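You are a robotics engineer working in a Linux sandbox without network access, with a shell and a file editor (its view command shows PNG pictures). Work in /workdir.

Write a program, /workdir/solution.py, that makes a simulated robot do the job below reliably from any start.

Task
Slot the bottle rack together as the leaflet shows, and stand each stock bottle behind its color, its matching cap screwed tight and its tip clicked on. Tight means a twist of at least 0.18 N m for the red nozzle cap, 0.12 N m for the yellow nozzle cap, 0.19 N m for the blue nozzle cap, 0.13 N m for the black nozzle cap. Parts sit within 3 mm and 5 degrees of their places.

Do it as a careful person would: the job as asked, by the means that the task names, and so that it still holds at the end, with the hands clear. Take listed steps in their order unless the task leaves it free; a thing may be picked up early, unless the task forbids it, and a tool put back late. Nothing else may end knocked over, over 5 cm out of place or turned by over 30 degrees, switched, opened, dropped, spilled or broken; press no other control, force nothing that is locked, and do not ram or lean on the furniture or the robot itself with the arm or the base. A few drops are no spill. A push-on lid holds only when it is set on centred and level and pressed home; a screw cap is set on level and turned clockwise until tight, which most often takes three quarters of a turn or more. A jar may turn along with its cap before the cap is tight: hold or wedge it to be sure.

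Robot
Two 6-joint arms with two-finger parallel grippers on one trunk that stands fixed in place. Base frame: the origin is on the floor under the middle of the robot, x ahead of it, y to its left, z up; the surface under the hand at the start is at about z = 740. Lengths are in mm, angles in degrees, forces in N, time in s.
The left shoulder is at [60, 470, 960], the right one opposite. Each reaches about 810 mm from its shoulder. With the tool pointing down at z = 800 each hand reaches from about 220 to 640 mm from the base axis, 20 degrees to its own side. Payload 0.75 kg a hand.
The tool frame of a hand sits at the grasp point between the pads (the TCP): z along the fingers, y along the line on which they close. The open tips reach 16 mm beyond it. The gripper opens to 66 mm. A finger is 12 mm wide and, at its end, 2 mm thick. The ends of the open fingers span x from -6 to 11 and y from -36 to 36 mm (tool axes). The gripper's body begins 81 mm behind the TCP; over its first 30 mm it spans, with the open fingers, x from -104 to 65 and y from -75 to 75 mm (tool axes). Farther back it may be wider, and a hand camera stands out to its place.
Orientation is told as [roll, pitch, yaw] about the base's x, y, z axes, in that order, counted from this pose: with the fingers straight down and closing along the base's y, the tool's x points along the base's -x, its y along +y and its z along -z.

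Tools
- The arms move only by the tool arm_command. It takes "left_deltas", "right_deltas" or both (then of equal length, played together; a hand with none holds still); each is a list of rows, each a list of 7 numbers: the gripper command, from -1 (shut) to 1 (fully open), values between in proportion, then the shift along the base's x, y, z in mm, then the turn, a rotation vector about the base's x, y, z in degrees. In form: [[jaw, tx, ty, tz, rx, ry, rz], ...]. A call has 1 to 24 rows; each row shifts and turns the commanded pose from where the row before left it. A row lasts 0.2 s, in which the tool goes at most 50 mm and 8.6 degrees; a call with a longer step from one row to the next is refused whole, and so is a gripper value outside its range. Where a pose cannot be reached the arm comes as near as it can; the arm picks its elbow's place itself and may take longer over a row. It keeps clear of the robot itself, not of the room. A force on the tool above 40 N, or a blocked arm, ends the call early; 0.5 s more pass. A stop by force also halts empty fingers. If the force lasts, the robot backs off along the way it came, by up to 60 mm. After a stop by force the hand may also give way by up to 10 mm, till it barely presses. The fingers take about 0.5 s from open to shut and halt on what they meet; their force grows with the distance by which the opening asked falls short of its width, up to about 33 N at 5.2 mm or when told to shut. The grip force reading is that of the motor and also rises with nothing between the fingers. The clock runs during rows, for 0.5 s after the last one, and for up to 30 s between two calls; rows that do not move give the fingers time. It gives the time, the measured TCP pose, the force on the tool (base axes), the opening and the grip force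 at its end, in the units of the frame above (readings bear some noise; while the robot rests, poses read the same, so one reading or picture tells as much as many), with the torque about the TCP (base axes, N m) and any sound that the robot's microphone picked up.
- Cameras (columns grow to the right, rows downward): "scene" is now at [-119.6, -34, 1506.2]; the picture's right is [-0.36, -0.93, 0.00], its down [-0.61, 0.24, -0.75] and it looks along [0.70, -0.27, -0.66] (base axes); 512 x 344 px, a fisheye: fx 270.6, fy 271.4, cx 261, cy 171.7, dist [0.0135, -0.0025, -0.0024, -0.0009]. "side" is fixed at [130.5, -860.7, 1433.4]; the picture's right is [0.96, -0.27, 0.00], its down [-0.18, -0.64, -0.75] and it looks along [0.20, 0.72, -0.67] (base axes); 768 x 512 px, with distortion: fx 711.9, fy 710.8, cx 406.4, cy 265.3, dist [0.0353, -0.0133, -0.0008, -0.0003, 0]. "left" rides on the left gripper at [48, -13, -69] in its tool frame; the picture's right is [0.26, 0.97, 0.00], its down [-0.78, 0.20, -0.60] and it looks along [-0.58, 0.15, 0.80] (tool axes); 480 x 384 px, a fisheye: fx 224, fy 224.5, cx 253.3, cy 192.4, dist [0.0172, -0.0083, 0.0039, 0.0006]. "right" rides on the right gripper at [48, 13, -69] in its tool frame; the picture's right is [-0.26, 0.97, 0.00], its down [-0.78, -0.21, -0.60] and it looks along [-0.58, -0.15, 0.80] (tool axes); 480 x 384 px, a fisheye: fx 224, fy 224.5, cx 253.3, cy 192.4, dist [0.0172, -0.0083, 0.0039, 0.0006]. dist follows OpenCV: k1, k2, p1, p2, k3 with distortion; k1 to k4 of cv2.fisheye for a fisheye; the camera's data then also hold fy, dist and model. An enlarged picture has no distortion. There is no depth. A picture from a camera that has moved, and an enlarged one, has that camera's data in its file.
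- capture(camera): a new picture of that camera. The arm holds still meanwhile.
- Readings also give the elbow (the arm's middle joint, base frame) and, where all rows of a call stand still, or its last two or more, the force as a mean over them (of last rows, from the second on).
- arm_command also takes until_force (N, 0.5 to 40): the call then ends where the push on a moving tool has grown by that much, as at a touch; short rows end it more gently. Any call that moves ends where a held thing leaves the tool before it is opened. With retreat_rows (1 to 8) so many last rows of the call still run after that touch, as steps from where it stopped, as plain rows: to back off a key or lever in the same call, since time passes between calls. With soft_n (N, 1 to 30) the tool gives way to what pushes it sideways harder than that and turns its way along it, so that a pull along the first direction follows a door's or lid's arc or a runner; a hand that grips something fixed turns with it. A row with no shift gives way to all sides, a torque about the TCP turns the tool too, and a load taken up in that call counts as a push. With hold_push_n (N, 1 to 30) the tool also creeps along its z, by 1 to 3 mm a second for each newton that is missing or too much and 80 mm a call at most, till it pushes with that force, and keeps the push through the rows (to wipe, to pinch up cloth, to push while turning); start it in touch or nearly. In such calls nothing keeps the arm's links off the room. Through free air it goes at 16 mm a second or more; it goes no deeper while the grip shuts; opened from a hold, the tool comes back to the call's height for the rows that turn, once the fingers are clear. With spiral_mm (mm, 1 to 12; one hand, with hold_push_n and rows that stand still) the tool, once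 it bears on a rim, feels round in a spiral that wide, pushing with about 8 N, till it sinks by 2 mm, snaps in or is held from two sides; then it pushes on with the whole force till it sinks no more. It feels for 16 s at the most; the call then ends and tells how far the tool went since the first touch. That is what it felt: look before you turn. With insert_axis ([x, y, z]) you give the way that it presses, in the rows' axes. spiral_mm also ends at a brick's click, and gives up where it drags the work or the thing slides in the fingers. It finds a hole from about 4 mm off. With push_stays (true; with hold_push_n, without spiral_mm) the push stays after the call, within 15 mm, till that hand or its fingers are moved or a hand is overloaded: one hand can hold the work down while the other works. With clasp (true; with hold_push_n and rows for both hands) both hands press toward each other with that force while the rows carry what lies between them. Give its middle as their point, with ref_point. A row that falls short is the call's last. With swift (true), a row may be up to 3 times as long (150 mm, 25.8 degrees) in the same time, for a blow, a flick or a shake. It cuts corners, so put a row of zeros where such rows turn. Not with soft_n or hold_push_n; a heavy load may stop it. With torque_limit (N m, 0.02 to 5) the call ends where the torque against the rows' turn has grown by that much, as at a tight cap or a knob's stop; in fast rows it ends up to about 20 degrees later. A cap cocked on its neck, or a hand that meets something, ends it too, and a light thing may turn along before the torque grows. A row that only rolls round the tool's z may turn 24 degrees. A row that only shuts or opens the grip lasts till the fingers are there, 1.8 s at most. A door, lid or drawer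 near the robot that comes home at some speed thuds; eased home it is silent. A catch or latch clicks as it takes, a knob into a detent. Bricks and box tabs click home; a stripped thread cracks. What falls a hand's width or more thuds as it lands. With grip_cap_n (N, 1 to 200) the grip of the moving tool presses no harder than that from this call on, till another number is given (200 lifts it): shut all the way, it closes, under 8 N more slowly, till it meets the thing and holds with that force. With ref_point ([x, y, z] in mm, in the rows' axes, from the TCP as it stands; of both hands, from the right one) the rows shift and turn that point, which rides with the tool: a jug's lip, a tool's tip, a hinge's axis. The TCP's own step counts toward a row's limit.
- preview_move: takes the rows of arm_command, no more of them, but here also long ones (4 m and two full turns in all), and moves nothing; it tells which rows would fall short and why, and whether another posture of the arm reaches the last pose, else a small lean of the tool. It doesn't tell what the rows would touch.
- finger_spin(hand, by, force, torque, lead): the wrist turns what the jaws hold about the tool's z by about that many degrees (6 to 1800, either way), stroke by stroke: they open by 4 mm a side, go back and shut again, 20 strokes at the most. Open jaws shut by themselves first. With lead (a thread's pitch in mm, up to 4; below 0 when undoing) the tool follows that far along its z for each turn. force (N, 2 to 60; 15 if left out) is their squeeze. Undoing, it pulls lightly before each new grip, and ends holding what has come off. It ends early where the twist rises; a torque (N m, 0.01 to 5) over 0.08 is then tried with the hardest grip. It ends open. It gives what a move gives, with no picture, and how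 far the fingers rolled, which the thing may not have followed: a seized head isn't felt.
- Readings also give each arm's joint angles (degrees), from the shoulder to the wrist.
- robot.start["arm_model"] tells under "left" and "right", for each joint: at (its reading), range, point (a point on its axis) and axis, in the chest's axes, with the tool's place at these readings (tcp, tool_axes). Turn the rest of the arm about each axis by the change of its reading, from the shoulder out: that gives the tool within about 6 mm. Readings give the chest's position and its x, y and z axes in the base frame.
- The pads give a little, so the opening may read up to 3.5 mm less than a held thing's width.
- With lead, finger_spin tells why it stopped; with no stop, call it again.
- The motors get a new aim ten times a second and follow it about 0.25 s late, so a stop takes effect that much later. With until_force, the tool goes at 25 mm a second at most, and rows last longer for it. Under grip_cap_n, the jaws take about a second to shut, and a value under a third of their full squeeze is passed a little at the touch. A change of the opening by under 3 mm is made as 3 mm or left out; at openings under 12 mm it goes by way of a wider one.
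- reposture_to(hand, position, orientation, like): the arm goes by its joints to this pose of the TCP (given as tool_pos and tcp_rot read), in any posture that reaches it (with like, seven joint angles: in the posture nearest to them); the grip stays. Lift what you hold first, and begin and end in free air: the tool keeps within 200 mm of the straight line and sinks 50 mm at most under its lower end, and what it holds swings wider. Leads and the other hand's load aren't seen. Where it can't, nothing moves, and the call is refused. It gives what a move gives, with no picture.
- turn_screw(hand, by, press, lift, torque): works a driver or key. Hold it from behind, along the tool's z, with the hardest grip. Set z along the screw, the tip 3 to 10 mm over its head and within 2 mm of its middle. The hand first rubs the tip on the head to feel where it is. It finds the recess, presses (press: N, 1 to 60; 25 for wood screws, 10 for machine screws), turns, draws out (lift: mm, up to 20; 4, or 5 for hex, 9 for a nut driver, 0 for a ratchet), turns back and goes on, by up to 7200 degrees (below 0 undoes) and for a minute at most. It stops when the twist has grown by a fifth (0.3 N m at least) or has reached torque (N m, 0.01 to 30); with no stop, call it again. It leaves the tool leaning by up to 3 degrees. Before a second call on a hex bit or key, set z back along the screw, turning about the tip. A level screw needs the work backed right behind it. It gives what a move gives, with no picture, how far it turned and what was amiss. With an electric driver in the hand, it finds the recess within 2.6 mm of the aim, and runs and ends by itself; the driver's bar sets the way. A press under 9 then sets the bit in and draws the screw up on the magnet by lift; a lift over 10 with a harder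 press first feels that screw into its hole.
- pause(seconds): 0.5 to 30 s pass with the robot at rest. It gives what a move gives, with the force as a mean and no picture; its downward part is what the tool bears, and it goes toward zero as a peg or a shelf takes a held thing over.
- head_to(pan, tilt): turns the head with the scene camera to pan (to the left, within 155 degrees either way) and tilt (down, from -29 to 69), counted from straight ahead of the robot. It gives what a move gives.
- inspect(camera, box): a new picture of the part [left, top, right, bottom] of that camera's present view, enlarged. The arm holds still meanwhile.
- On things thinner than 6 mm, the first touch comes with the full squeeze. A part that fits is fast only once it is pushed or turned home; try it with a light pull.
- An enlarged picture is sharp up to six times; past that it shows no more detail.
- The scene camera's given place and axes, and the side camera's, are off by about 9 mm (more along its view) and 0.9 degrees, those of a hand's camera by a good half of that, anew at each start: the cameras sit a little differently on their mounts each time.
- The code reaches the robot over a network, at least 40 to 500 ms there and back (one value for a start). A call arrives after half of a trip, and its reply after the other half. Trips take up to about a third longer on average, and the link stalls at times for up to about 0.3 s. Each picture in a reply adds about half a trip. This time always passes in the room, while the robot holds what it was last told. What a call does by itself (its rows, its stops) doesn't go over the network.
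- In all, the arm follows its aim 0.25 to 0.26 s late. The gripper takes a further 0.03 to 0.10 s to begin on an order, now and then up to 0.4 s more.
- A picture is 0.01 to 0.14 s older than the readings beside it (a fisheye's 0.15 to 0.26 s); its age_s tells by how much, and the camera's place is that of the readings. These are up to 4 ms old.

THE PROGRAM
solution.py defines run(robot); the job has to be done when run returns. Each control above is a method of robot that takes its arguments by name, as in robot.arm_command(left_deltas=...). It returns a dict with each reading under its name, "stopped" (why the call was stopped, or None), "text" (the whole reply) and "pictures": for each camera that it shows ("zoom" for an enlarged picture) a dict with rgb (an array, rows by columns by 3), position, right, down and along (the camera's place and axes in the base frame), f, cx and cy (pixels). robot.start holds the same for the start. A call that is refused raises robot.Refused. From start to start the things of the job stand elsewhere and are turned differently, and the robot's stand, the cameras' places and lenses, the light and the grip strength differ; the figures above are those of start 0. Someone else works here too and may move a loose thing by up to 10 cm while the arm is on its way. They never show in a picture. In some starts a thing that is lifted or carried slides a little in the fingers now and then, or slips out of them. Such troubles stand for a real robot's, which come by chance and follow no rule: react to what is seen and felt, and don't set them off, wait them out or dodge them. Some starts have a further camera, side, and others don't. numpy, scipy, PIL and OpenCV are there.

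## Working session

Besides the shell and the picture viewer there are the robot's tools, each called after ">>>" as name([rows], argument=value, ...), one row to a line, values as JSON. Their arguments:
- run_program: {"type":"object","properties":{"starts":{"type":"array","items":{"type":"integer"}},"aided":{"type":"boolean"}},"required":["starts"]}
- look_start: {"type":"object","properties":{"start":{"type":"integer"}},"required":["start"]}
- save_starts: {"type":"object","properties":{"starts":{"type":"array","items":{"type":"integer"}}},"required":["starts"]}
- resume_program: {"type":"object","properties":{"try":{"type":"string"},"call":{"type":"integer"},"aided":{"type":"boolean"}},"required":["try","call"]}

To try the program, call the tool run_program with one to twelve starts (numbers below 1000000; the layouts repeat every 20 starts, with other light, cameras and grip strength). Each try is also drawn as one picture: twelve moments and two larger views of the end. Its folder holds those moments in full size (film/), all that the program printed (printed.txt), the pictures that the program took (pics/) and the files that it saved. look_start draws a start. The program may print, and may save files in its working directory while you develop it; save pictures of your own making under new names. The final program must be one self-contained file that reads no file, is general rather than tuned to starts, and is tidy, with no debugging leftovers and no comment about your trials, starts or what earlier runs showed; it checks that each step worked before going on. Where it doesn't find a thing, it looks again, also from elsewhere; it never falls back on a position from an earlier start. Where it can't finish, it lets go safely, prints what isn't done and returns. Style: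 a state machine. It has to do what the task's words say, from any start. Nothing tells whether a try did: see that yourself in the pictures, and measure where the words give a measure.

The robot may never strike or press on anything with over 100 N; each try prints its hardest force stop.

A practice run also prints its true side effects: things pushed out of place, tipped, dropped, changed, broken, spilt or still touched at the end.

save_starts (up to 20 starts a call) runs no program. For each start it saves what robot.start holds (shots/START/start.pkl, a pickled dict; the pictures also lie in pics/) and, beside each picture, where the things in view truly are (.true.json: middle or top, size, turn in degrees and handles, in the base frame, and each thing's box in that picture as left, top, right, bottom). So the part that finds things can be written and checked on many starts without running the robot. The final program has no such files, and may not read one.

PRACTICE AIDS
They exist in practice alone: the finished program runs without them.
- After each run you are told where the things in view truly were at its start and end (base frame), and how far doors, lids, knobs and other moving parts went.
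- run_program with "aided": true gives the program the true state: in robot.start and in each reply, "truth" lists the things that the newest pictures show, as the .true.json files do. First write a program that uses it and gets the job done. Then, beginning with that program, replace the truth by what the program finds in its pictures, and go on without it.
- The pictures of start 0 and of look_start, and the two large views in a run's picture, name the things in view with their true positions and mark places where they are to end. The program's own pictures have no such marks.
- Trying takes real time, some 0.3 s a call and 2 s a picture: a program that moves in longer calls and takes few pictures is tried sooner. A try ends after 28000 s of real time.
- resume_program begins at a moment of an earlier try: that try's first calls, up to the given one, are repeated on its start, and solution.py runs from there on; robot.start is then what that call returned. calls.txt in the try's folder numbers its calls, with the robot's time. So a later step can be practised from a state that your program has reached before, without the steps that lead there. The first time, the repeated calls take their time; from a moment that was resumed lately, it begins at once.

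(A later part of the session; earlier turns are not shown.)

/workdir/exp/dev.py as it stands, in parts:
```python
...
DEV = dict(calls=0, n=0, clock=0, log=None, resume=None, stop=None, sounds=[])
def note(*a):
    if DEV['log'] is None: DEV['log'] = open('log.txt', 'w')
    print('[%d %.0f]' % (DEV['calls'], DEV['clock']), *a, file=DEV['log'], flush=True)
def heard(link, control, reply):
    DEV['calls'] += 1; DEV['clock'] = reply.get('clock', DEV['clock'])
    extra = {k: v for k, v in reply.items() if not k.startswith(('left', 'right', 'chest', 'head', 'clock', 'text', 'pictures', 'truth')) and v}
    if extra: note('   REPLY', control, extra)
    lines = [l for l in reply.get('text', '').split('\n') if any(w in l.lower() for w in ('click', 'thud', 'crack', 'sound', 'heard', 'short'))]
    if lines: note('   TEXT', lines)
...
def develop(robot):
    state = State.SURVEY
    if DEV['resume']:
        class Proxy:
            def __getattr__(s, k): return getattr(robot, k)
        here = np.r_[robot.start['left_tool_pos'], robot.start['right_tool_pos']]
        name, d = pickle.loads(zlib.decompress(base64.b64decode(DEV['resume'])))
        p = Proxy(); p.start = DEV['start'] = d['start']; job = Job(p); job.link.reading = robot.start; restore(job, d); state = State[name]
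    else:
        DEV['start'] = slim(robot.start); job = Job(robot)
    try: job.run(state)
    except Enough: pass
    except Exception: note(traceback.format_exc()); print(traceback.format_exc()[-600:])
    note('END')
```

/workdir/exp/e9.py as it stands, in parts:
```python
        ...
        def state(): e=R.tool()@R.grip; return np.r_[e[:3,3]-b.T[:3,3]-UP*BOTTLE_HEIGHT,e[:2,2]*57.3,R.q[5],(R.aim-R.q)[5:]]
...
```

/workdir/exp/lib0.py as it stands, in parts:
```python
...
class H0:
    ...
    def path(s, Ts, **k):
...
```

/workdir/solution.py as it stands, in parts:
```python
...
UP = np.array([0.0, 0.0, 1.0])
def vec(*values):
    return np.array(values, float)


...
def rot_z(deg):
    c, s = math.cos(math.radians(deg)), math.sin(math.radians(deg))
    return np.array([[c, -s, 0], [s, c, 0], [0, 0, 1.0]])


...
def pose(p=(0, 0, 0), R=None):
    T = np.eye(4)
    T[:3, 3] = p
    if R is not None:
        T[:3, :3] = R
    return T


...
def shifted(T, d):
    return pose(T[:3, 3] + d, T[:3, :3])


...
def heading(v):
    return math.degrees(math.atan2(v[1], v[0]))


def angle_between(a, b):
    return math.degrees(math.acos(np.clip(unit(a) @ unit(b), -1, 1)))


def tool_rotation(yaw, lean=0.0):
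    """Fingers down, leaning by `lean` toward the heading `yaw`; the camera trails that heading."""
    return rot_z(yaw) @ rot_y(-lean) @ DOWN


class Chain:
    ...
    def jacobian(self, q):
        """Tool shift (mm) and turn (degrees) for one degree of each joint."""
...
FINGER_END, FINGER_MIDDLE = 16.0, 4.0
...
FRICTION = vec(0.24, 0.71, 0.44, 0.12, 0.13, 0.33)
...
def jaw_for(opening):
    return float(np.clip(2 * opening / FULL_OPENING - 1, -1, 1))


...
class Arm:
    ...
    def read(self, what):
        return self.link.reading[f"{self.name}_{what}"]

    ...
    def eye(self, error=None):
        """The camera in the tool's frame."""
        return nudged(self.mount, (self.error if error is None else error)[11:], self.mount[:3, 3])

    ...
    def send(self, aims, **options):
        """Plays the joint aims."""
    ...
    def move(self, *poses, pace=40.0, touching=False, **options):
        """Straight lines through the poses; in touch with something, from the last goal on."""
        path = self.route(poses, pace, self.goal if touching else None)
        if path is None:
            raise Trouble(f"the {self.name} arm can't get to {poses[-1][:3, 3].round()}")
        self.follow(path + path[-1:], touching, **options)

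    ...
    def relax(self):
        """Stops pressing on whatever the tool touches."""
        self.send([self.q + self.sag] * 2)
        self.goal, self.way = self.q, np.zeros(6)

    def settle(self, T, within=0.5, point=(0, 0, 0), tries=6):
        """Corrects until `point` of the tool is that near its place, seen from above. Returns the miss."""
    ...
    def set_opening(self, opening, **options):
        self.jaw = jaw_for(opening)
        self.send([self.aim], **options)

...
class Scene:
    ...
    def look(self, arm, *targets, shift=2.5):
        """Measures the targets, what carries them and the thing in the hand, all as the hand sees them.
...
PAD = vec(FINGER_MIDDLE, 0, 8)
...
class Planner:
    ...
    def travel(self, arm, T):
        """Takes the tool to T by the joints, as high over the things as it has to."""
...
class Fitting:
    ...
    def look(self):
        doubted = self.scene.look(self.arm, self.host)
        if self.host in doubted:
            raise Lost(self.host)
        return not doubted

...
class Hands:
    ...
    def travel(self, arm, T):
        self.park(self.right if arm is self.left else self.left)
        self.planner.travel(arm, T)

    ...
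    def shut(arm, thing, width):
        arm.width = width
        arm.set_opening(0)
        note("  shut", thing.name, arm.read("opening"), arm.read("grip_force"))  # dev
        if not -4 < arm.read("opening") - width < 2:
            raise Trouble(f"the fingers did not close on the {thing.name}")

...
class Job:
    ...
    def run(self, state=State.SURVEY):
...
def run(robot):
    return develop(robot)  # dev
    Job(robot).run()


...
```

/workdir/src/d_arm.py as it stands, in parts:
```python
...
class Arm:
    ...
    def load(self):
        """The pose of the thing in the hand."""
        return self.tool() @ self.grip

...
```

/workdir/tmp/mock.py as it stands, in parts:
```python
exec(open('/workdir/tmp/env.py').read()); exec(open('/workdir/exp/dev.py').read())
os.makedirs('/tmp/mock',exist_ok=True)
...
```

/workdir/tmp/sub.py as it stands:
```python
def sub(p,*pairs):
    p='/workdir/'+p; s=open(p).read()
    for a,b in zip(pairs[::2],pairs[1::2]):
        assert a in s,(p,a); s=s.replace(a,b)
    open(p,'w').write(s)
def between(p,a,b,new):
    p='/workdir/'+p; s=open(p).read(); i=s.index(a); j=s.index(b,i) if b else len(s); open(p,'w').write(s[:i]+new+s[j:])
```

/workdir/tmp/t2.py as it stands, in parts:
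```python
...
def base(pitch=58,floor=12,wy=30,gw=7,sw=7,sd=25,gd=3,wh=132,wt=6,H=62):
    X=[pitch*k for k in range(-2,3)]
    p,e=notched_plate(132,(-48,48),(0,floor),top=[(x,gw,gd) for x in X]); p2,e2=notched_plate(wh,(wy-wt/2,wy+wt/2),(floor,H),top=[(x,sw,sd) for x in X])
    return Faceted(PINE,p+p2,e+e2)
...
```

```bash
cd /workdir; ls runs | tail -8; grep -n "STATE SCREW" runs/017_start121/log.txt; awk '/STATE SCREW/{f=1} f' runs/017_start121/log.txt | cut -c1-200 | head -120
```

```text
016_start117
016_start119
017_start112
017_start121
017_start126
017_start129
017_start133
017_start135
422:[618 882] STATE SCREW screw the red cap tight 
480:[704 1018] STATE SCREW screw the yellow cap tight 
538:[787 1147] STATE SCREW screw the blue cap tight 
596:[876 1278] STATE SCREW screw the black cap tight 
[618 882] STATE SCREW screw the red cap tight 
[622 894]   look base 0.77/245 [ 0.6  0.2  0.4  0.1 -0.1 -0. ] | red bottle 0.58/26 [ 1.  -0.1  0.5  0.1 -0.3 -0. ] | red cap 0.90/79 [ 0.1 -0.2  0.4 -0.3 -1.  -0. ] [134, 133]
[624 897]   look base 0.79/248 [ 0.   0.2  0.4  0.2 -0.   0. ] | red bottle 0.62/37 [ 0.4 -0.1  0.6 -0.  -0.3  0. ] | red cap 0.87/97 [-0.   0.   0.4 -3.2 -0.7  0. ] [151, 152]
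[632 907]   shut red cap 31.0 24.0
[633 908]   turn 0 0 -0.8 -0.2 0.06 [5.0, -5.1, 21.8] 31.0
[634 910]   turn 0 20 -1.0 0.2 0.12 [3.0, -3.3, 21.1] 31.0
[635 912]   turn 0 40 -1.1 0.7 0.11 [-3.1, 2.0, 20.1] 31.0
[636 913]   turn 0 60 -1.4 0.4 0.1 [-3.2, 3.4, 17.5] 31.0
[637 915]   turn 0 80 -1.6 0.4 0.12 [-3.3, 3.2, 16.9] 31.0
[638 916]   turn 0 100 -1.8 0.4 0.09 [-4.5, 4.3, 17.7] 31.0
[639 918]   turn 0 120 -2.1 0.4 0.11 [-3.7, 3.5, 18.0] 31.0
[640 920]   turn 0 140 -2.2 0.3 0.12 [-1.6, 1.5, 19.1] 31.0
[641 921]   turn 0 160 -2.4 0.5 0.03 [2.9, -2.9, 19.3] 31.0
[642 923]   turn 0 180 -2.7 0.6 0.12 [2.1, -1.5, 18.8] 31.0
[643 924]   turn 0 200 -2.9 0.6 0.1 [0.5, -0.4, 19.0] 31.0
[644 926]   turn 0 220 -3.1 0.7 0.13 [-1.9, 2.5, 16.6] 31.0
[645 928]   turn 0 240 -3.4 0.4 0.08 [5.2, -4.7, 18.3] 31.0
[646 929]   turn 0 260 -3.5 0.4 0.06 [1.9, -1.4, 18.3] 31.0
[647 931]   turn 0 280 -3.7 0.7 0.14 [0.1, -0.1, 17.8] 31.0
[652 938]   look base 0.80/248 [ 0.  -0.2  0.6  0.   0.   0. ] | red bottle 0.65/37 [-1.2  0.   0.5  0.1 -0.4  0. ] | red cap 0.87/93 [-1.8 -0.  -2.2  2.1  0.6  0. ] [153, 145]
[654 940]   look base 0.79/249 [-0.2  0.4  0.7  0.1 -0.  -0.1] | red bottle 0.60/35 [-0.1  0.3  0.8  0.1  0.  -0.1] | red cap 0.81/91 [-0.   0.3  0.5 -0.1 -0.1 -0.1] [141, 138]
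[658 946]   shut red cap 31.7 24.1
[659 947]   turn 1 0 -0.5 0.2 0.02 [3.2, -2.6, 20.7] 31.7
[660 949]   turn 1 20 -0.7 0.7 0.08 [0.5, -1.3, 19.4] 31.7
[661 950]   turn 1 40 -0.9 0.5 0.11 [-2.2, 0.5, 18.9] 31.7
[662 952]   turn 1 60 -1.2 0.6 0.13 [-2.7, 1.5, 19.0] 31.7
[663 954]   turn 1 80 -1.4 0.5 0.1 [2.9, -2.3, 21.6] 31.4
[664 956]   turn 1 100 -1.6 0.1 0.15 [-1.0, 0.5, 19.0] 31.4
[665 957]   turn 1 120 -1.9 0.4 0.08 [-0.4, 0.2, 19.3] 31.4
[666 959]   turn 1 140 -2.2 0.5 0.09 [-2.1, 2.3, 17.4] 31.7
[667 960]   turn 1 160 -2.4 0.5 0.09 [-0.7, -1.3, 19.9] 31.4
[668 962]   turn 1 180 -2.3 0.5 0.12 [6.8, -6.5, 20.0] 31.4
[669 964]   turn 1 200 -2.4 0.6 0.18 [1.6, -2.4, 17.9] 31.4
[670 965]   turn 1 220 -2.4 0.6 0.12 [-0.6, 1.1, 19.0] 31.4
[671 967]   turn 1 240 -2.7 0.6 0.13 [1.7, -4.5, 19.2] 31.4
[672 969]   turn 1 260 -2.7 0.4 0.09 [2.3, -5.4, 19.1] 31.4
[673 970]   turn 1 280 -2.9 0.1 0.07 [4.1, -4.5, 21.4] 31.4
[678 978]   look base 0.78/255 [ 0.1  0.1  0.1  0.1 -0.1  0.1] | red bottle 0.62/37 [-2.1 -0.4  0.3  0.5 -0.5  0.1] | red cap 0.86/95 [-2.9 -1.3 -1.3  0.1 -0.1  0.1] [148, 151]
[680 980]   look base 0.76/244 [-0.3 -0.   0.6 -0.   0.1 -0. ] | red bottle 0.64/36 [-0.5 -0.   0.5  0.1  0.2 -0. ] | red cap 0.89/100 [-0.2 -0.3  0.7 -2.  -0.6 -0. ] [145, 146]
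[683 985]   shut red cap 32.0 24.0
[684 987]   turn 2 0 -0.6 -0.4 -0.08 [2.9, -1.5, 22.3] 32.0
[685 988]   turn 2 20 -0.5 0.4 0.08 [1.5, -0.1, 19.8] 32.0
[686 990]   turn 2 40 -0.5 0.4 0.18 [-3.8, 3.4, 17.6] 32.0
[687 992]   turn 2 60 -0.3 0.5 0.13 [-0.5, 2.1, 19.1] 32.0
[688 993]   turn 2 80 -0.3 0.2 0.1 [-3.8, 4.4, 19.1] 32.0
[689 995]   turn 2 100 -0.5 0.5 0.13 [3.6, -1.5, 20.9] 32.0
[690 996]   turn 2 120 -0.4 0.4 0.1 [-0.1, 1.2, 19.9] 32.0
[691 998]   turn 2 140 -0.4 0.6 0.12 [-0.9, 1.3, 19.9] 32.0
[692 1000]   turn 2 160 -0.6 0.1 0.13 [-2.4, 2.7, 18.4] 32.0
[693 1002]   turn 2 180 -0.6 0.6 0.14 [-4.2, 4.5, 18.1] 32.0
[694 1003]   turn 2 200 -0.5 0.4 0.11 [-0.7, 1.4, 18.1] 32.0
[695 1005]   turn 2 220 -0.6 0.9 0.16 [-2.0, 3.9, 17.5] 32.0
[696 1006]   turn 2 240 -0.7 0.7 0.13 [1.0, -0.1, 19.7] 32.0
[697 1008]   turn 2 260 -0.7 0.8 0.13 [0.1, 0.6, 18.9] 32.0
[698 1010]   turn 2 280 -0.8 0.6 0.12 [-1.9, 2.2, 17.5] 32.0
[704 1018]   look base 0.77/252 [ 0.2  0.   0.5  0.1 -0.1  0. ] | red bottle 0.65/23 [ 0.1  0.1  0.7  0.3 -0.1  0. ] | red cap 0.91/74 [-0.1 -0.1  0.4  3.   0.8  0. ] [136, 136]
[704 1018]   cap at [ 0.  -0.3 94. ] [-0.02 -0.01]
[704 1018] STATE CHOOSE  
[704 1018] STATE SCREW screw the yellow cap tight 
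[706 1022]   look base 0.72/252 [-0.3 -0.1  0.3  0.1 -0.   0. ] | yellow bottle 0.67/21 [-0.3 -0.   0.3  0.1 -0.2  0. ] | yellow cap 0.80/71 [-0.5 -0.   0.5 -0.2 -0.7  0. ] [115, 119]
[708 1025]   look base 0.75/237 [-0.3 -0.   0.3  0.1 -0.  -0. ] | yellow bottle 0.63/35 [-0.  -0.2  0.5  0.  -0.1 -0. ] | yellow cap 0.77/98 [-0.4 -0.4  0.6 -0.3  0.1 -0. ] [126, 121]
[714 1033]   shut yellow cap 31.7 24.5
[715 1034]   turn 0 0 -1.4 -0.4 0.0 [-0.3, -0.3, 20.3] 31.7
[716 1036]   turn 0 20 -1.5 0.2 0.07 [0.3, 0.3, 20.1] 31.7
[717 1038]   turn 0 40 -1.5 0.3 0.08 [-1.8, 1.7, 19.3] 31.7
[718 1040]   turn 0 60 -1.7 0.3 0.09 [-5.1, 5.2, 19.5] 31.7
[719 1041]   turn 0 80 -1.9 0.6 0.09 [-2.9, 4.3, 19.1] 31.7
[720 1043]   turn 0 100 -2.4 0.3 0.06 [-2.0, 3.7, 17.9] 31.7
[721 1044]   turn 0 120 -2.7 0.3 0.1 [0.3, -0.2, 20.8] 31.7
[722 1046]   turn 0 140 -2.9 0.3 0.08 [-0.7, 1.4, 19.0] 31.7
[723 1048]   turn 0 160 -3.2 0.4 0.08 [-2.5, 3.8, 18.0] 31.7
[724 1049]   turn 0 180 -3.5 0.6 0.09 [3.7, -3.3, 19.0] 31.7
[725 1051]   turn 0 200 -3.5 0.7 0.06 [1.9, -1.6, 20.2] 31.7
[726 1053]   turn 0 220 -3.7 0.7 0.12 [-3.8, 6.1, 18.2] 31.7
[727 1054]   turn 0 240 -3.9 0.3 0.07 [-0.1, 1.8, 18.4] 31.7
[728 1056]   turn 0 260 -3.9 0.6 0.12 [0.5, -0.6, 18.1] 31.7
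[729 1057]   turn 0 280 -4.1 0.6 0.07 [4.0, -5.4, 19.0] 31.7
[734 1065]   look base 0.74/239 [ 0.2  0.   0.2  0.2  0.  -0. ] | yellow bottle 0.64/36 [ 0.3 -0.5  0.2  0.3 -0.3 -0. ] | yellow cap 0.84/91 [-0.4 -1.  -2.7  0.4  0.  -0. ] [129, 127]
[736 1067]   look base 0.75/230 [ 0.   0.3  0.1  0.3 -0.1  0. ] | yellow bottle 0.67/36 [ 0.1  0.2  0.4  0.2 -0.1  0. ] | yellow cap 0.80/97 [-0.  -0.1 -0.   0.  -0.1  0. ] [129, 133]
[740 1074]   shut yellow cap 32.0 23.8
[741 1075]   turn 1 0 -0.4 -0.6 -0.03 [0.1, 0.6, 19.8] 32.0
[742 1077]   turn 1 20 -0.5 0.4 0.16 [3.5, -2.2, 21.4] 32.0
[743 1078]   turn 1 40 -0.7 0.3 0.11 [0.6, 0.1, 20.5] 32.0
[744 1080]   turn 1 60 -0.9 0.2 0.07 [5.6, -6.8, 20.8] 32.0
[745 1082]   turn 1 80 -1.1 0.1 0.06 [-1.4, 2.9, 17.5] 32.0
[746 1083]   turn 1 100 -1.4 0.4 0.06 [0.3, 0.0, 19.4] 32.0
[747 1085]   turn 1 120 -1.6 0.3 0.12 [2.9, -3.2, 20.3] 32.0
[748 1086]   turn 1 140 -1.7 0.3 0.1 [-1.7, 2.2, 18.7] 32.0
[749 1088]   turn 1 160 -2.0 0.4 0.09 [0.1, -0.1, 18.8] 32.0
[750 1090]   turn 1 180 -2.1 0.3 0.11 [-2.0, 2.7, 19.1] 32.0
[751 1092]   turn 1 200 -2.1 0.3 0.12 [-0.5, 1.2, 19.0] 32.0
[752 1093]   turn 1 220 -2.0 0.3 0.08 [3.4, -7.1, 20.3] 32.0
[753 1095]   turn 1 240 -2.2 0.4 0.12 [1.5, -1.0, 18.7] 32.0
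[754 1096]   turn 1 260 -2.1 0.4 0.1 [-0.1, -0.9, 18.1] 32.0
[755 1098]   turn 1 280 -2.2 0.0 0.05 [3.8, -4.5, 20.1] 32.0
[760 1105]   look base 0.75/234 [ 0.1 -0.   0.4  0.   0.1  0.1] | yellow bottle 0.70/46 [ 1.3  1.1  0.5 -0.7 -0.1  0.1] | yellow cap 0.81/96 [ 1.2  2.3 -1.9 -2.1  0.2  0.1] [136, 136]
[762 1108]   look base 0.74/240 [ 0.1  0.1  0.1  0.2  0.  -0. ] | yellow bottle 0.67/42 [ 0.1  0.1  0.3  0.1  0.2 -0. ] | yellow cap 0.83/98 [ 0.5 -0.2  0.3 -1.  -0.5 -0. ] [134, 130]
[766 1114]   shut yellow cap 31.0 24.5
[767 1116]   turn 2 0 -0.6 -0.5 -0.12 [5.3, -6.2, 18.7] 31.0
[768 1117]   turn 2 20 -0.6 0.4 0.13 [-2.3, 0.8, 18.0] 31.0
[769 1119]   turn 2 40 -0.6 0.3 0.08 [-1.0, -0.2, 19.2] 31.0
[770 1120]   turn 2 60 -0.6 0.2 0.15 [-1.7, 1.3, 17.7] 31.0
[771 1122]   turn 2 80 -0.6 0.2 0.12 [-2.9, 2.5, 16.4] 31.0
[772 1124]   turn 2 100 -0.8 0.2 0.1 [-0.8, -0.7, 18.5] 31.0
[773 1125]   turn 2 120 -0.9 0.2 0.14 [2.9, -5.1, 21.4] 31.0
[774 1127]   turn 2 140 -0.9 -0.1 0.1 [-3.0, 2.7, 17.9] 31.0
[775 1129]   turn 2 160 -0.7 0.4 0.14 [3.2, -2.7, 20.7] 31.0
[776 1130]   turn 2 180 -0.7 0.3 0.14 [-2.9, 2.5, 18.8] 31.0
[777 1132]   turn 2 200 -0.6 0.1 0.12 [0.4, -1.8, 19.3] 31.0
[778 1134]   turn 2 220 -0.7 0.7 0.1 [2.7, -2.6, 19.4] 31.0
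[779 1135]   turn 2 240 -0.7 0.4 0.13 [3.8, -4.8, 21.0] 31.0
[780 1137]   turn 2 260 -0.8 0.5 0.1 [3.8, -5.4, 19.2] 31.0
[781 1139]   turn 2 280 -0.8 0.5 0.06 [4.4, -6.9, 19.7] 31.0
[787 1147]   look base 0.71/254 [-0.3 -0.   0.4 -0.   0.1 -0.1] | yellow bottle 0.73/26 [-1.   0.6  0.4  0.1  0.1 -0.1] | yellow cap 0.82/73 [-1.   0.5  0.1  3.5  0.3 -0.1] [119]
[787 1147]   cap at [ 0.1 -0.2 93.5] [0. 0.]
[787 1147] STATE CHOOSE  
[787 1147] STATE SCREW screw the blue cap tight 
[789 1150]   look base 0.70/245 [ 0.1 -0.3  0.5  0.  -0.1  0. ] | blue bottle 0.69/26 [ 0.7 -0.3  0.4  0.1 -0.3  0. ] | blue cap 0.93/72 [-0.2 -0.3 -0.1  0.3 -1.1  0. ] [119, 114]
[791 1153]   look base 0.72/204 [-0.1  0.1  0.4  0.  -0.  -0.1] | blue bottle 0.58/36 [ 0.  -0.2  0.5 -0.1 -0.1 -0.1] | blue cap 0.89/94 [-0.   0.   0.5 -0.7  0.2 -0.1] [118, 120]
[795 1159]   shut blue cap 31.4 24.0
```

```bash
cd /workdir; awk '/STATE SCREW screw the blue/{f=1} f' runs/017_start121/log.txt | grep -E "turn" | awk '{printf "%s/%s z%s l%s t%s; ", $4,$5,$6,$7,$8} END{print ""}' | fold -w 220; awk '/cap at/{n++} n>=4' runs/017_start121/log.txt | cut -c1-210 | head -70
```

```text
0/0 z-0.5 l-0.8 t-0.07; 0/20 z-0.7 l0.2 t0.1; 0/40 z-0.9 l-0.0 t0.09; 0/60 z-1.1 l-0.2 t0.07; 0/80 z-1.4 l0.0 t0.09; 0/100 z-1.6 l0.1 t0.09; 0/120 z-1.7 l0.3 t0.12; 0/140 z-2.0 l0.0 t0.1; 0/160 z-2.2 l0.2 t0.1; 0/180 z-2
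.4 l0.2 t0.14; 0/200 z-2.7 l0.3 t0.16; 0/220 z-2.9 l0.5 t0.13; 0/240 z-3.3 l0.2 t0.11; 0/260 z-3.5 l0.3 t0.06; 0/280 z-3.7 l0.3 t0.09; 1/0 z-2.4 l0.3 t0.08; 1/20 z-2.6 l0.1 t0.09; 1/40 z-2.8 l0.1 t0.11; 1/60 z-3.0 l-0.2 
t0.09; 1/80 z-3.2 l0.1 t0.12; 1/100 z-3.5 l0.3 t0.1; 1/120 z-3.7 l0.1 t0.1; 1/140 z-3.9 l0.2 t0.12; 1/160 z-4.1 l0.4 t0.14; 1/180 z-4.2 l0.5 t0.1; 1/200 z-4.2 l0.4 t0.1; 1/220 z-4.2 l0.4 t0.13; 1/240 z-4.2 l0.4 t0.12; 1/
260 z-4.3 l0.3 t0.1; 1/280 z-4.3 l0.4 t0.09; 2/0 z-0.8 l-0.2 t-0.12; 2/20 z-0.9 l0.2 t0.14; 2/40 z-1.0 l0.3 t0.1; 2/60 z-0.9 l0.3 t0.1; 2/80 z-0.9 l0.1 t0.1; 2/100 z-0.9 l0.1 t0.1; 2/120 z-0.9 l0.3 t0.12; 2/140 z-1.0 l0.
2 t0.1; 2/160 z-0.9 l0.6 t0.13; 2/180 z-0.9 l0.8 t0.12; 2/200 z-0.8 l0.3 t0.11; 2/220 z-0.8 l0.4 t0.11; 2/240 z-0.8 l0.5 t0.13; 2/260 z-0.8 l0.4 t0.1; 2/280 z-1.1 l0.6 t0.13; 0/0 z-0.8 l-0.3 t-0.1; 0/20 z-1.0 l0.2 t0.07;
 0/40 z-1.2 l0.5 t0.13; 0/60 z-1.2 l0.4 t0.12; 0/80 z-1.4 l0.3 t0.1; 0/100 z-1.6 l0.2 t0.13; 0/120 z-2.2 l0.5 t0.08; 0/140 z-2.3 l0.6 t0.11; 0/160 z-2.5 l0.5 t0.14; 0/180 z-2.5 l0.4 t0.07; 0/200 z-2.8 l0.7 t0.12; 0/220 z
-3.0 l0.6 t0.13; 0/240 z-3.4 l0.8 t0.1; 0/260 z-3.6 l0.4 t0.11; 0/280 z-3.8 l0.6 t0.09; 1/0 z-1.0 l0.4 t0.09; 1/20 z-1.3 l0.3 t0.1; 1/40 z-1.6 l0.5 t0.1; 1/60 z-1.9 l0.4 t0.1; 1/80 z-2.2 l0.2 t0.1; 1/100 z-2.2 l0.5 t0.1;
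 1/120 z-2.4 l0.4 t0.08; 1/140 z-2.7 l0.5 t0.06; 1/160 z-3.0 l0.5 t0.11; 1/180 z-3.1 l0.8 t0.15; 1/200 z-3.1 l0.5 t0.11; 1/220 z-3.1 l0.3 t0.13; 1/240 z-3.1 l0.7 t0.11; 1/260 z-3.2 l0.8 t0.1; 1/280 z-3.0 l0.7 t0.13; 2/0 
z-3.7 l0.5 t0.09; 2/20 z-3.6 l0.5 t0.11; 2/40 z-3.6 l0.3 t0.08; 2/60 z-3.9 l0.8 t0.09; 2/80 z-3.9 l0.4 t0.1; 2/100 z-3.9 l0.6 t0.11; 2/120 z-3.8 l0.5 t0.09; 2/140 z-3.3 l0.7 t0.11; 2/160 z-3.5 l0.7 t0.15; 2/180 z-3.3 l0.
6 t0.1; 2/200 z-3.6 l0.8 t0.08; 2/220 z-3.6 l1.0 t0.12; 2/240 z-3.7 l0.8 t0.07; 2/260 z-3.6 l0.6 t0.09; 2/280 z-3.6 l1.0 t0.1; 
[964 1406]   cap at [ 0.  -0.3 93.4] [0.   0.01]
[964 1406] STATE CHOOSE  
[964 1406] STATE EXAMINE click the red tip on 
[968 1417] spot red tip [(0.49, [313.0, -341.0, 754.0], 0)]
[969 1417]   look red tip 0.48/25 [0.1 0.1 0.  0.  0.  0.2] [2, 1, 3]
[969 1417] STATE RECOVER click the red tip on the red tip is not where it was
[972 1421] STATE CHOOSE  
[972 1421] STATE FIND click the red tip on 
[974 1422] spot red tip [(0.46, [313.0, -358.0, 754.0], 0)]
[976 1426] spot red tip [(0.45, [323.0, -343.0, 754.0], 0)]
[978 1432] spot red tip [(0.47, [329.0, -338.0, 754.0], 0)]
[987 1437] spot red tip [(0.78, [322.0, -348.0, 748.0], 1)]
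[987 1437] STATE EXAMINE click the red tip on 
[989 1446] spot red tip [(0.43, [316.0, -360.0, 754.0], 0)]
[991 1449] spot red tip [(0.48, [311.0, -352.0, 754.0], 0)]
[992 1449]   look red tip 0.48/25 [  17.6    5.1    0.    -0.    -0.  -180. ] [2, 2, 2]
[992 1449] STATE RECOVER click the red tip on the red tip is not where it was
[995 1454] STATE CHOOSE  
[995 1454] STATE FIND click the red tip on 
[997 1456] spot red tip [(0.45, [323.0, -344.0, 754.0], 0)]
[999 1460] spot red tip [(0.45, [326.0, -345.0, 754.0], 0)]
[1001 1466] spot red tip [(0.47, [323.0, -354.0, 754.0], 0)]
[1010 1471] spot red tip [(0.78, [322.0, -348.0, 748.0], 1)]
[1010 1471] STATE EXAMINE click the red tip on 
[1012 1480] spot red tip [(0.52, [317.0, -338.0, 754.0], 0)]
[1013 1480]   look red tip 0.54/24 [ 0.2  0.   0.1 -0.  -0.  -0.1] [3, 2, 4]
[1013 1480] STATE TAKE click the red tip on 
[1013 1480] plan red tip right 14.9 [ -1.  31. 124.  43.  59.  27.] [ 48.  47.  64.  46.  37. -62.] 50
[1015 1485]   look red tip 0.39/28 [-1.2  0.9  0.1  0.   0.  -0.1] [0, -1, -1]
[1015 1485] STATE RECOVER click the red tip on the red tip is not where it was
[1018 1489] STATE CHOOSE  
[1018 1489] STATE FIND click the red tip on 
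[1020 1492] spot red tip [(0.46, [322.0, -343.0, 754.0], 0)]
[1022 1496] spot red tip [(0.47, [326.0, -345.0, 754.0], 0)]
[1024 1502] spot red tip [(0.45, [335.0, -346.0, 754.0], 0)]
[1033 1507] spot red tip [(0.78, [322.0, -348.0, 748.0], 1)]
[1033 1507] STATE EXAMINE click the red tip on 
[1035 1516] spot red tip [(0.52, [314.0, -340.0, 754.0], 0)]
[1036 1516]   look red tip 0.52/25 [ 0.1 -0.   0.  -0.  -0.   0.3] [3, 2, 3]
[1036 1516] STATE TAKE click the red tip on 
[1036 1516] plan red tip right 14.0 [  3.  34. 117.  33.  66.  25.] [ 48.  47.  64.  46.  37. -62.] 50
[1038 1520]   look red tip 0.41/27 [  10.   -10.6    0.2   -0.     0.  -179.5] [0, 0, -3]
[1038 1520] STATE RECOVER click the red tip on the red tip is not where it was
[1041 1524] STATE CHOOSE  
[1041 1524] STATE FIND click the red tip on 
[1043 1527] spot red tip [(0.43, [326.0, -344.0, 754.0], 0)]
[1045 1531] spot red tip [(0.46, [319.0, -361.0, 754.0], 0)]
[1047 1537] spot red tip [(0.45, [313.0, -340.0, 754.0], 0)]
[1056 1542] spot red tip [(0.79, [322.0, -348.0, 748.0], 1)]
[1056 1542] STATE EXAMINE click the red tip on 
[1058 1551] spot red tip [(0.49, [314.0, -358.0, 754.0], 0)]
[1059 1551]   look red tip 0.50/26 [ 0.1  0.1  0.1  0.  -0.  -0.1] [3, 2, 0]
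[1059 1551] STATE RECOVER click the red tip on the red tip is not where it was
[1062 1556] STATE CHOOSE  
[1062 1556] STATE FIND click the red tip on 
[1064 1557] spot red tip [(0.47, [324.0, -353.0, 754.0], 0)]
[1066 1560] spot red tip [(0.49, [327.0, -361.0, 754.0], 0)]
[1068 1566] spot red tip [(0.46, [324.0, -336.0, 754.0], 0)]
[1077 1572] spot red tip [(0.79, [322.0, -348.0, 748.0], 1)]
[1077 1572] STATE EXAMINE click the red tip on 
[1079 1581] spot red tip [(0.5, [312.0, -344.0, 754.0], 0)]
[1080 1581]   look red tip 0.54/26 [ 1.5  0.5 -0.1  0.  -0.   0.1] [4, 2, 3]
[1080 1581] STATE TAKE click the red tip on 
[1080 1581] plan red tip right 13.2 [  8.  37. 109.  24.  73.  20.] [ 48.  47.  64.  46.  37. -62.] 50
[1082 1584]   look red tip 0.52/25 [  19.6  -10.4    0.     0.    -0.  -179.7] [-1, 3, -1]
[1082 1584] STATE CHOOSE  
[1082 1584] STATE TAKE click the red tip on 
[1082 1584] plan red tip right 29.9 [ 43.  18. 145. -78.  31. 144.] [43. 52. 60. 68. 50. 88.] 60
[1084 1590]   look red tip 1.00/26 [-0.6 -0.2 -0.1  0.   0.  -3.6] [16, 12]
[1086 1592]   look red tip 0.58/31 [-0.8  0.3  0.1 -0.  -0.  -0.5] [6, 3, 8]
```

```bash
cd /workdir; ls runs/017_start121 | head -30; ls runs/017_start121/film; cat runs/017_start121/printed.txt | head -40; ls runs/017_start121/*.json runs/017_start121/*.txt
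```

```text
calls.txt
film
film.png
log.txt
o0038.jpg
o0040.jpg
o0058.jpg
o0060.jpg
o0062.jpg
o0074.jpg
o0076.jpg
o0085.jpg
o0091.jpg
o0104.jpg
o0106.jpg
o0108.jpg
o0114.jpg
o0116.jpg
o0123.jpg
o0128.jpg
o0141.jpg
o0143.jpg
o0145.jpg
o0156.jpg
o0158.jpg
o0172.jpg
o0182.jpg
o0192.jpg
o0202.jpg
o0212.jpg
00_0s.png
01_66s.png
02_159s.png
03_245s.png
04_382s.png
05_586s.png
06_900s.png
07_1111s.png
08_1370s.png
09_1542s.png
10_1747s.png
11_1826s.png
Trouble: the rail is not where it was
Trouble: the red tip is not where it was
Trouble: the red tip is not where it was
Trouble: the red tip is not where it was
Trouble: the red tip is not where it was
Trouble: the red tip is not where it was
Trouble: the yellow tip is not where it was
Trouble: the yellow tip is not where it was
Trouble: the yellow tip is not where it was
Trouble: the yellow tip is not where it was
Trouble: the yellow tip is not where it was
Trouble: the yellow tip is not where it was
Trouble: the yellow tip is not where it was
Not done: click the yellow tip on
Not done: click the blue tip on
Not done: click the black tip on
runs/017_start121/calls.txt
runs/017_start121/log.txt
runs/017_start121/printed.txtls: cannot access 'runs/017_start121/*.json': No such file or directory
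```

```bash
cd /workdir; cat tmp/sheet.py; ls runs/017_start121/pics | awk -F_ '{print $2}' | sort | uniq -c; ls runs/017_start121/pics | tail -5; ls runs/017_start121/o09[6-9]* runs/017_start121/o10* runs/017_start121/o11* | tr '\n' ' '
```

```text
import sys,cv2,numpy as np
def sheet(paths,out,cols,scale=1.0,labels=None):
    ims=[cv2.imread(p) if isinstance(p,str) else p for p in paths]
    h=max(i.shape[0] for i in ims if i is not None);w=max(i.shape[1] for i in ims if i is not None)
    rows=(len(ims)+cols-1)//cols
    S=np.zeros((rows*h,cols*w,3),np.uint8)
    for k,i in enumerate(ims):
        if i is None: continue
        r,c=divmod(k,cols);S[r*h:r*h+i.shape[0],c*w:c*w+i.shape[1]]=i
        cv2.putText(S,str(labels[k]) if labels else str(k),(c*w+5,r*h+20),0,0.6,(0,255,0),2)
    if scale!=1: S=cv2.resize(S,None,fx=scale,fy=scale,interpolation=cv2.INTER_AREA if scale<1 else cv2.INTER_CUBIC)
    cv2.imwrite(out,S)
if __name__=='__main__':
    sheet(sys.argv[4:],sys.argv[1],int(sys.argv[2]),float(sys.argv[3]),[p.split('/')[-1][:14] for p in sys.argv[4:]])
     89 left.json
     89 left.png
    119 right.json
    119 right.png
     13 scene.json
     13 scene.png
      1 side.json
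      1 side.png
     72 zoom.json
     72 zoom.png
968_left.png
996_left.json
996_left.png
998_left.json
998_left.png
runs/017_start121/o0964.jpg runs/017_start121/o0969.jpg runs/017_start121/o0992.jpg runs/017_start121/o1013.jpg runs/017_start121/o1015.jpg runs/017_start121/o1036.jpg runs/017_start121/o1038.jpg runs/017_start121/o1059.jpg runs/017_start121/o1080.jpg runs/017_start121/o1082.jpg runs/017_start121/o1084.jpg runs/017_start121/o1086.jpg runs/017_start121/o1098.jpg runs/017_start121/o1100.jpg runs/017_start121/o1118.jpg runs/017_start121/o1121.jpg runs/017_start121/o1142.jpg runs/017_start121/o1163.jpg runs/017_start121/o1184.jpg 
```

View /workdir/runs/017_start121/o0969.jpg

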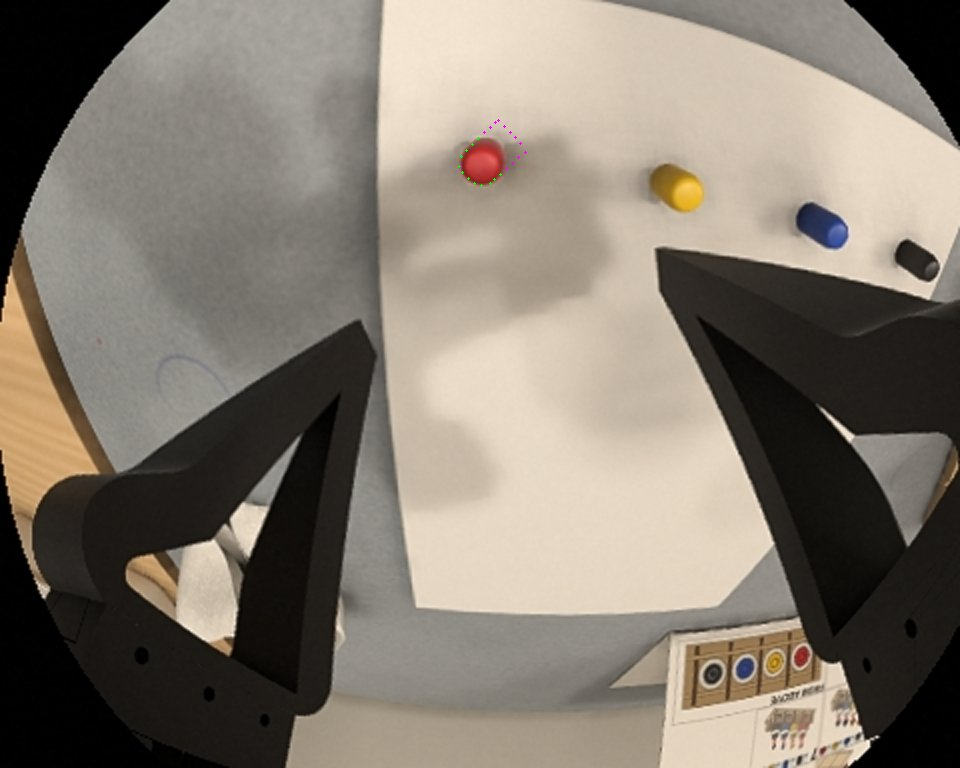

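```bash
cd /workdir; ls tmp | head -80 | tr '\n' ' '; ls exp; python3 -c "
import json;d=json.load(open('shots/0/pics/000_scene.true.json'))
print(type(d)); 
for t in (d if isinstance(d,list) else d.get('things',d))[:40]: print(t)
" | cut -c1-260 | head -40; head -5 runs/017_start121/calls.txt | cut -c1-200; sed -n 960,968p runs/017_start121/calls.txt | cut -c1-200
```

```text
a.txt b.txt b1.py b2.py b3.py b4.py c1.py c2.py cases.pkl draw.py dv.py env.py id.py id2.py j1.py j2.py j3.py k1.pkl k1.py k2.py k3.py l1.py m1.py m_a.txt m_b.txt mock.py o1.py off.py p1.py plot.py q1.py q2.py s1.png s2.png s_100.png s_105.png sheet.py sub.py t1.py t2.py t3.py t4.py t5.py t6.py truth.py dev.py
e1.py
e10.py
e2.py
e3.py
e4.py
e5.py
e6.py
e7.py
e8.py
e9.py
lib0.py
lib1.py
<class 'dict'>
{'name': 'bottle rack base', 'centre': [397.0, -34.0, 771.0], 'size': [264.0, 96.0, 62.0], 'yaw': -54.0, 'tilt': 0, 'foot_top_z': [740.0, 802.0], 'box': [167, 207, 243, 287]}
{'name': 'labeled front rail', 'centre': [409.0, 375.0, 773.0], 'size': [264.0, 6.0, 50.0], 'yaw': 1.0, 'tilt': 0, 'foot_top_z': [748.0, 798.0], 'box': [79, 234, 105, 309]}
{'name': 'slotted divider', 'centre': [336.0, 303.0, 774.0], 'size': [6.0, 88.0, 53.0], 'yaw': -89.0, 'tilt': 0, 'foot_top_z': [748.0, 801.0], 'box': [103, 268, 118, 300]}
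{'name': 'slotted divider', 'centre': [337.0, 248.0, 774.0], 'size': [6.0, 88.0, 53.0], 'yaw': -89.0, 'tilt': 0, 'foot_top_z': [748.0, 801.0], 'box': [120, 264, 131, 296]}
{'name': 'slotted divider', 'centre': [338.0, 193.0, 774.0], 'size': [6.0, 88.0, 53.0], 'yaw': -89.0, 'tilt': 0, 'foot_top_z': [748.0, 801.0], 'box': [137, 259, 147, 292]}
{'name': 'slotted divider', 'centre': [486.0, 282.0, 774.0], 'size': [6.0, 88.0, 53.0], 'yaw': -89.0, 'tilt': 0, 'foot_top_z': [748.0, 801.0], 'box': [110, 231, 120, 260]}
{'name': 'slotted divider', 'centre': [488.0, 227.0, 774.0], 'size': [6.0, 88.0, 53.0], 'yaw': -89.0, 'tilt': 0, 'foot_top_z': [748.0, 801.0], 'box': [125, 228, 133, 256]}
{'name': 'red stock bottle', 'centre': [500.0, -289.0, 801.0], 'size': [47.0, 47.0, 106.0], 'yaw': -85.0, 'tilt': 0, 'foot_top_z': [748.0, 854.0], 'box': [260, 182, 274, 210]}
{'name': 'yellow stock bottle', 'centre': [415.0, -297.0, 801.0], 'size': [47.0, 47.0, 106.0], 'yaw': -85.0, 'tilt': 0, 'foot_top_z': [748.0, 854.0], 'box': [271, 199, 285, 226]}
{'name': 'blue stock bottle', 'centre': [509.0, -388.0, 801.0], 'size': [47.0, 47.0, 106.0], 'yaw': -85.0, 'tilt': 0, 'foot_top_z': [748.0, 854.0], 'box': [284, 174, 298, 201]}
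{'name': 'black stock bottle', 'centre': [422.0, -387.0, 801.0], 'size': [47.0, 47.0, 106.0], 'yaw': 175.0, 'tilt': 0, 'foot_top_z': [748.0, 854.0], 'box': [293, 190, 308, 217]}
{'name': 'red nozzle cap', 'centre': [322.0, -325.0, 765.0], 'size': [33.0, 33.0, 34.0], 'yaw': -85.0, 'tilt': 0, 'foot_top_z': [748.0, 782.0], 'box': [291, 232, 301, 243]}
{'name': 'red nozzle tip', 'centre': [254.0, -452.0, 757.0], 'size': [13.0, 13.0, 19.0], 'yaw': -85.0, 'tilt': 0, 'foot_top_z': [748.0, 767.0]}
{'name': 'yellow nozzle cap', 'centre': [333.0, -445.0, 765.0], 'size': [33.0, 33.0, 34.0], 'yaw': -85.0, 'tilt': 0, 'foot_top_z': [748.0, 782.0], 'box': [321, 219, 331, 229]}
{'name': 'yellow nozzle tip', 'centre': [248.0, -392.0, 757.0], 'size': [13.0, 13.0, 19.0], 'yaw': -85.0, 'tilt': 0, 'foot_top_z': [748.0, 767.0]}
{'name': 'blue nozzle cap', 'centre': [317.0, -265.0, 765.0], 'size': [33.0, 33.0, 34.0], 'yaw': -85.0, 'tilt': 0, 'foot_top_z': [748.0, 782.0], 'box': [276, 240, 286, 249]}
1 3.6 s reposture_to
2 6.6 s reposture_to
3 7.9 s head_to
4 8.1 s capture
5 8.8 s inspect
960 1399.2 s arm_command
961 1400.7 s arm_command
962 1404.3 s arm_command
963 1405.8 s arm_command
964 1405.9 s capture
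965 1409.8 s arm_command
966 1413.2 s arm_command
967 1416.7 s arm_command
968 1416.9 s capture
```

```bash
cd /workdir; ls *.png tmp/*.png 2>/dev/null | head -30; ls runs/001*/pics runs/002*/pics 2>/dev/null | head -60 | tr '\n' ' '
```

```text
tmp/s1.png
tmp/s2.png
tmp/s_100.png
tmp/s_105.png
runs/002_start6/pics: 000_left.json 000_left.png 000_right.json 000_right.png 000_scene.json 000_scene.png 000_side.json 000_side.png 001_zoom.json 001_zoom.png 
```

```bash
cd /workdir; ls runs | tr '\n' ' '; ls /tmp/*.png | head -40 | tr '\n' ' '; ls runs/001*
```

```text
002_start6 003_start6 004_start6 005_start6 006_start26 006_start6 007_start6 008_start6 009_start0 009_start13 009_start3 010_start0 010_start13 010_start3 011_start14 011_start4 011_start8 011_start9 012_start9 013_start13 013_start15 013_start9 014_start0 014_start13 014_start14 014_start15 014_start9 015_start11 015_start13 015_start20 016_start100 016_start102 016_start103 016_start105 016_start108 016_start110 016_start112 016_start114 016_start117 016_start119 017_start112 017_start121 017_start126 017_start129 017_start133 017_start135 ls: cannot access '/tmp/*.png': No such file or directory
ls: cannot access 'runs/001*': No such file or directory
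```

View /workdir/runs/002_start6/pics/001_zoom.png

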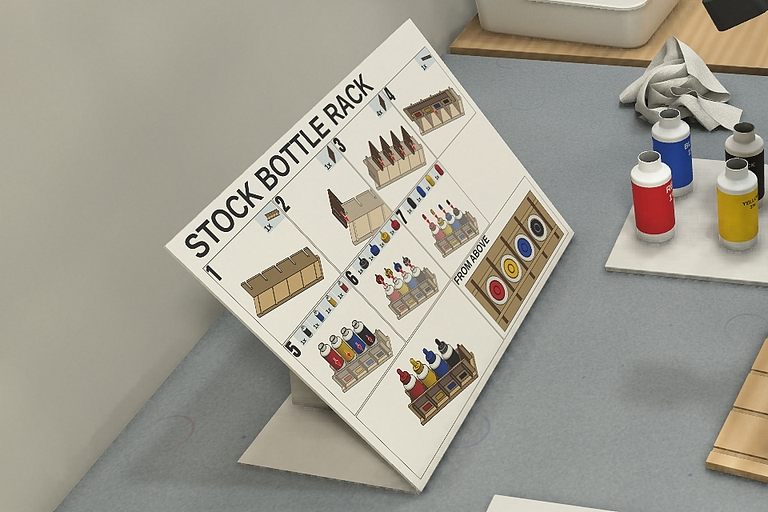

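```bash
cd /workdir; cat > build.py <<'EOF'
#!/usr/bin/env python3
"""build.py final | dev [stop-expression] [state.pkl] [experiment.py]"""
import sys,glob,base64,zlib,re
src=''.join(open(f).read() for f in sorted(glob.glob('/workdir/src/[a-y]_*.py')))
if sys.argv[1]=='final':
    out=''.join(l for l in src.splitlines(True) if not l.rstrip().endswith('# dev'))
else:
    out=src+open('/workdir/exp/dev.py').read()
    if len(sys.argv)>2 and sys.argv[2]: out+="DEV['stop']=lambda job,state: %s\n"%sys.argv[2]
    if len(sys.argv)>3 and sys.argv[3]: out+="DEV['resume']=%r\n"%base64.b64encode(zlib.compress(open(sys.argv[3],'rb').read())).decode()
    if len(sys.argv)>4: out+=open(sys.argv[4]).read()
compile(out,'solution.py','exec'); open('/workdir/solution.py','w').write(out); print(len(out.splitlines()),'lines')
EOF
python3 - <<'EOF'
import sys; sys.path.insert(0,'/workdir/tmp')
from sub import sub
sub('exp/dev.py', "    try: job.run(state)\n", "    try: experiment(job, state) if 'experiment' in globals() else job.run(state)\n",
 "    extra = {k: v", "    DEV['truth'] = reply.get('truth') or DEV.get('truth')\n    extra = {k: v")
EOF
cat > exp/x1.py <<'EOF'
def truths(*words):
    t = DEV.get('truth') or []
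    t = t.get('things', t) if isinstance(t, dict) else t
    return [(x['name'][:14], x.get('centre'), x.get('yaw'), x.get('tilt')) for x in t if any(w in x['name'] for w in words)]
def experiment(job, state):
    hands, scene = job.hands, job.scene
    arm = hands.left
    G = vec(0.2, 0.19, 0.23, 3.0, 0.9, 3.0)
    clockwise = arm.chain.side * np.eye(6)[5]
    data = []
    def push(q, f):
        torque = np.degrees(arm.chain.jacobian(q)[:3].T @ f) / 1000
        way = np.where(np.abs(G * torque) > 0.1, np.sign(torque), arm.way)
        return q + arm.sag + G * torque + way * FRICTION
    for colour, trials in (('yellow', [(20, 0, 0), (32, 0, 0), (20, 3, 0), (20, 6, 0)]), ('blue', [(30, 4, 45), (30, 7, 45)])):
      cap = scene.caps[colour]
      bearing = heading(cap.T[:3, 3] - arm.chain.shoulder)
      tool = lambda height, yaw: pose(cap.T[:3, 3] + UP * (FINGER_END + 0.5 + height), tool_rotation(bearing + yaw))
      arm.jaw = jaw_for(44)
      hands.travel(arm, tool(48, 60))
      for N, F, way in trials:
        arm.move(tool(20, 60), pace=12)
        scene.look(arm, cap); scene.look(arm, cap, shift=1)
        note('TRUTH', truths(colour, 'rack base'))
        arm.move(tool(0, 60), pace=6)
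        arm.settle(tool(0, 60), 0.5, PAD * (0, 0, 1))
        hands.shut(arm, cap, 32.4)
        q, T0 = arm.q, arm.tool()
        side = rot_z(way) @ scene.base.T[:3, 0]
        note('TRIAL', colour, N, F, way, side)
        arm.send([push(q, -N * UP)] * 3)
        arm.send([push(q, -N * UP + F / 2 * side), push(q, -N * UP + F * side)] + [push(q, -N * UP + F * side)] * 2)
        for angle in range(0, 91, 10):
            arm.send([push(q + angle * clockwise, -N * UP + F * side)] * 4)
            wrench = np.r_[np.array(arm.read('force')) / 1000, arm.read('ft_torque')]
            J = arm.chain.jacobian(arm.q)
            tau = np.degrees(J[:3]).T @ wrench[:3] + J[3:].T @ wrench[3:]
            data.append(np.r_[arm.aim - arm.q - arm.sag, tau])
            T = arm.tool()
            note('  turn', angle, (T[:3, 3] - T0[:3, 3]).round(1), round(angle_between(T[:3, 2], T0[:3, 2]), 1), 'lag', (arm.aim - arm.q - arm.sag).round(1), 'tau', tau.round(2), arm.read('force'), arm.read('ft_torque')[2], arm.read('opening'))
        arm.send([push(q + angle * clockwise, -N * UP)] * 3)
        arm.relax()
        arm.set_opening(44)
        arm.move(shifted(arm.tool(), UP * 18), pace=6)
      scene.look(arm, cap)
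      note('TRUTH', truths(colour, 'rack base'))
      arm.move(shifted(arm.tool(), UP * 30), pace=12)
    np.save('data.npy', np.array(data))
EOF
./build.py dev "" runs/017_start121/state_0964.pkl exp/x1.py
```

```text
2295 lines
```

>>> resume_program(try="017_start121", call=964, aided=true)

```text
start 121: the program ran to its end; ended at 1619 s after 152 calls; force stops 0; side effects: none; picture: runs/018_start121/film.png
truly, at the start (base frame, mm): bottle rack base middle [468.0, 47.0, 771.0], turned 89.0 degrees; labeled front rail middle [453.0, 477.0, 773.0], turned -11.0 degrees; slotted divider middle [367.0, 422.0, 774.0], turned -101.0 degrees; slotted divider middle [357.0, 368.0, 774.0], turned -101.0 degrees; slotted divider middle [346.0, 313.0, 774.0], turned -101.0 degrees; slotted divider middle [509.0, 369.0, 774.0], turned -101.0 degrees; slotted divider middle [499.0, 315.0, 774.0], turned -101.0 degrees; red stock bottle middle [565.0, -193.0, 801.0], turned -86.0 degrees; yellow stock bottle middle [481.0, -199.0, 801.0], turned -86.0 degrees; blue stock bottle middle [572.0, -293.0, 801.0], turned -86.0 degrees; black stock bottle middle [477.0, -307.0, 801.0], turned -119.0 degrees; red nozzle cap middle [394.0, -219.0, 765.0], turned -69.0 degrees; red nozzle tip middle [316.0, -351.0, 757.0], turned -86.0 degrees; yellow nozzle cap middle [396.0, -345.0, 765.0], turned -86.0 degrees; yellow nozzle tip middle [312.0, -291.0, 757.0], turned -86.0 degrees; blue nozzle cap middle [383.0, -166.0, 765.0], turned -86.0 degrees
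truly, at the end (base frame, mm): bottle rack base middle [368.0, 41.0, 771.0], turned -144.0 degrees; labeled front rail middle [351.0, 65.0, 777.0], turned 36.0 degrees; slotted divider middle [276.0, -25.0, 775.0], turned -144.0 degrees; slotted divider middle [368.0, 41.0, 775.0], turned -144.0 degrees; slotted divider middle [414.0, 75.0, 775.0], turned -144.0 degrees; slotted divider middle [321.0, 8.0, 775.0], turned -144.0 degrees; slotted divider middle [460.0, 108.0, 775.0], turned -144.0 degrees; red stock bottle middle [435.0, 92.0, 805.0], turned -108.0 degrees; yellow stock bottle middle [388.0, 59.0, 805.0], turned -66.0 degrees; blue stock bottle middle [344.0, 22.0, 805.0], turned 85.0 degrees; black stock bottle middle [298.0, -7.0, 805.0], turned -38.0 degrees; red nozzle cap middle [435.0, 92.0, 864.0], turned 45.0 degrees; red nozzle tip middle [316.0, -351.0, 757.0], turned -86.0 degrees; yellow nozzle cap middle [388.0, 59.0, 864.0], turned -35.0 degrees; yellow nozzle tip middle [312.0, -291.0, 757.0], turned -86.0 degrees; blue nozzle cap middle [344.0, 22.0, 864.0], turned 23.0 degrees
```

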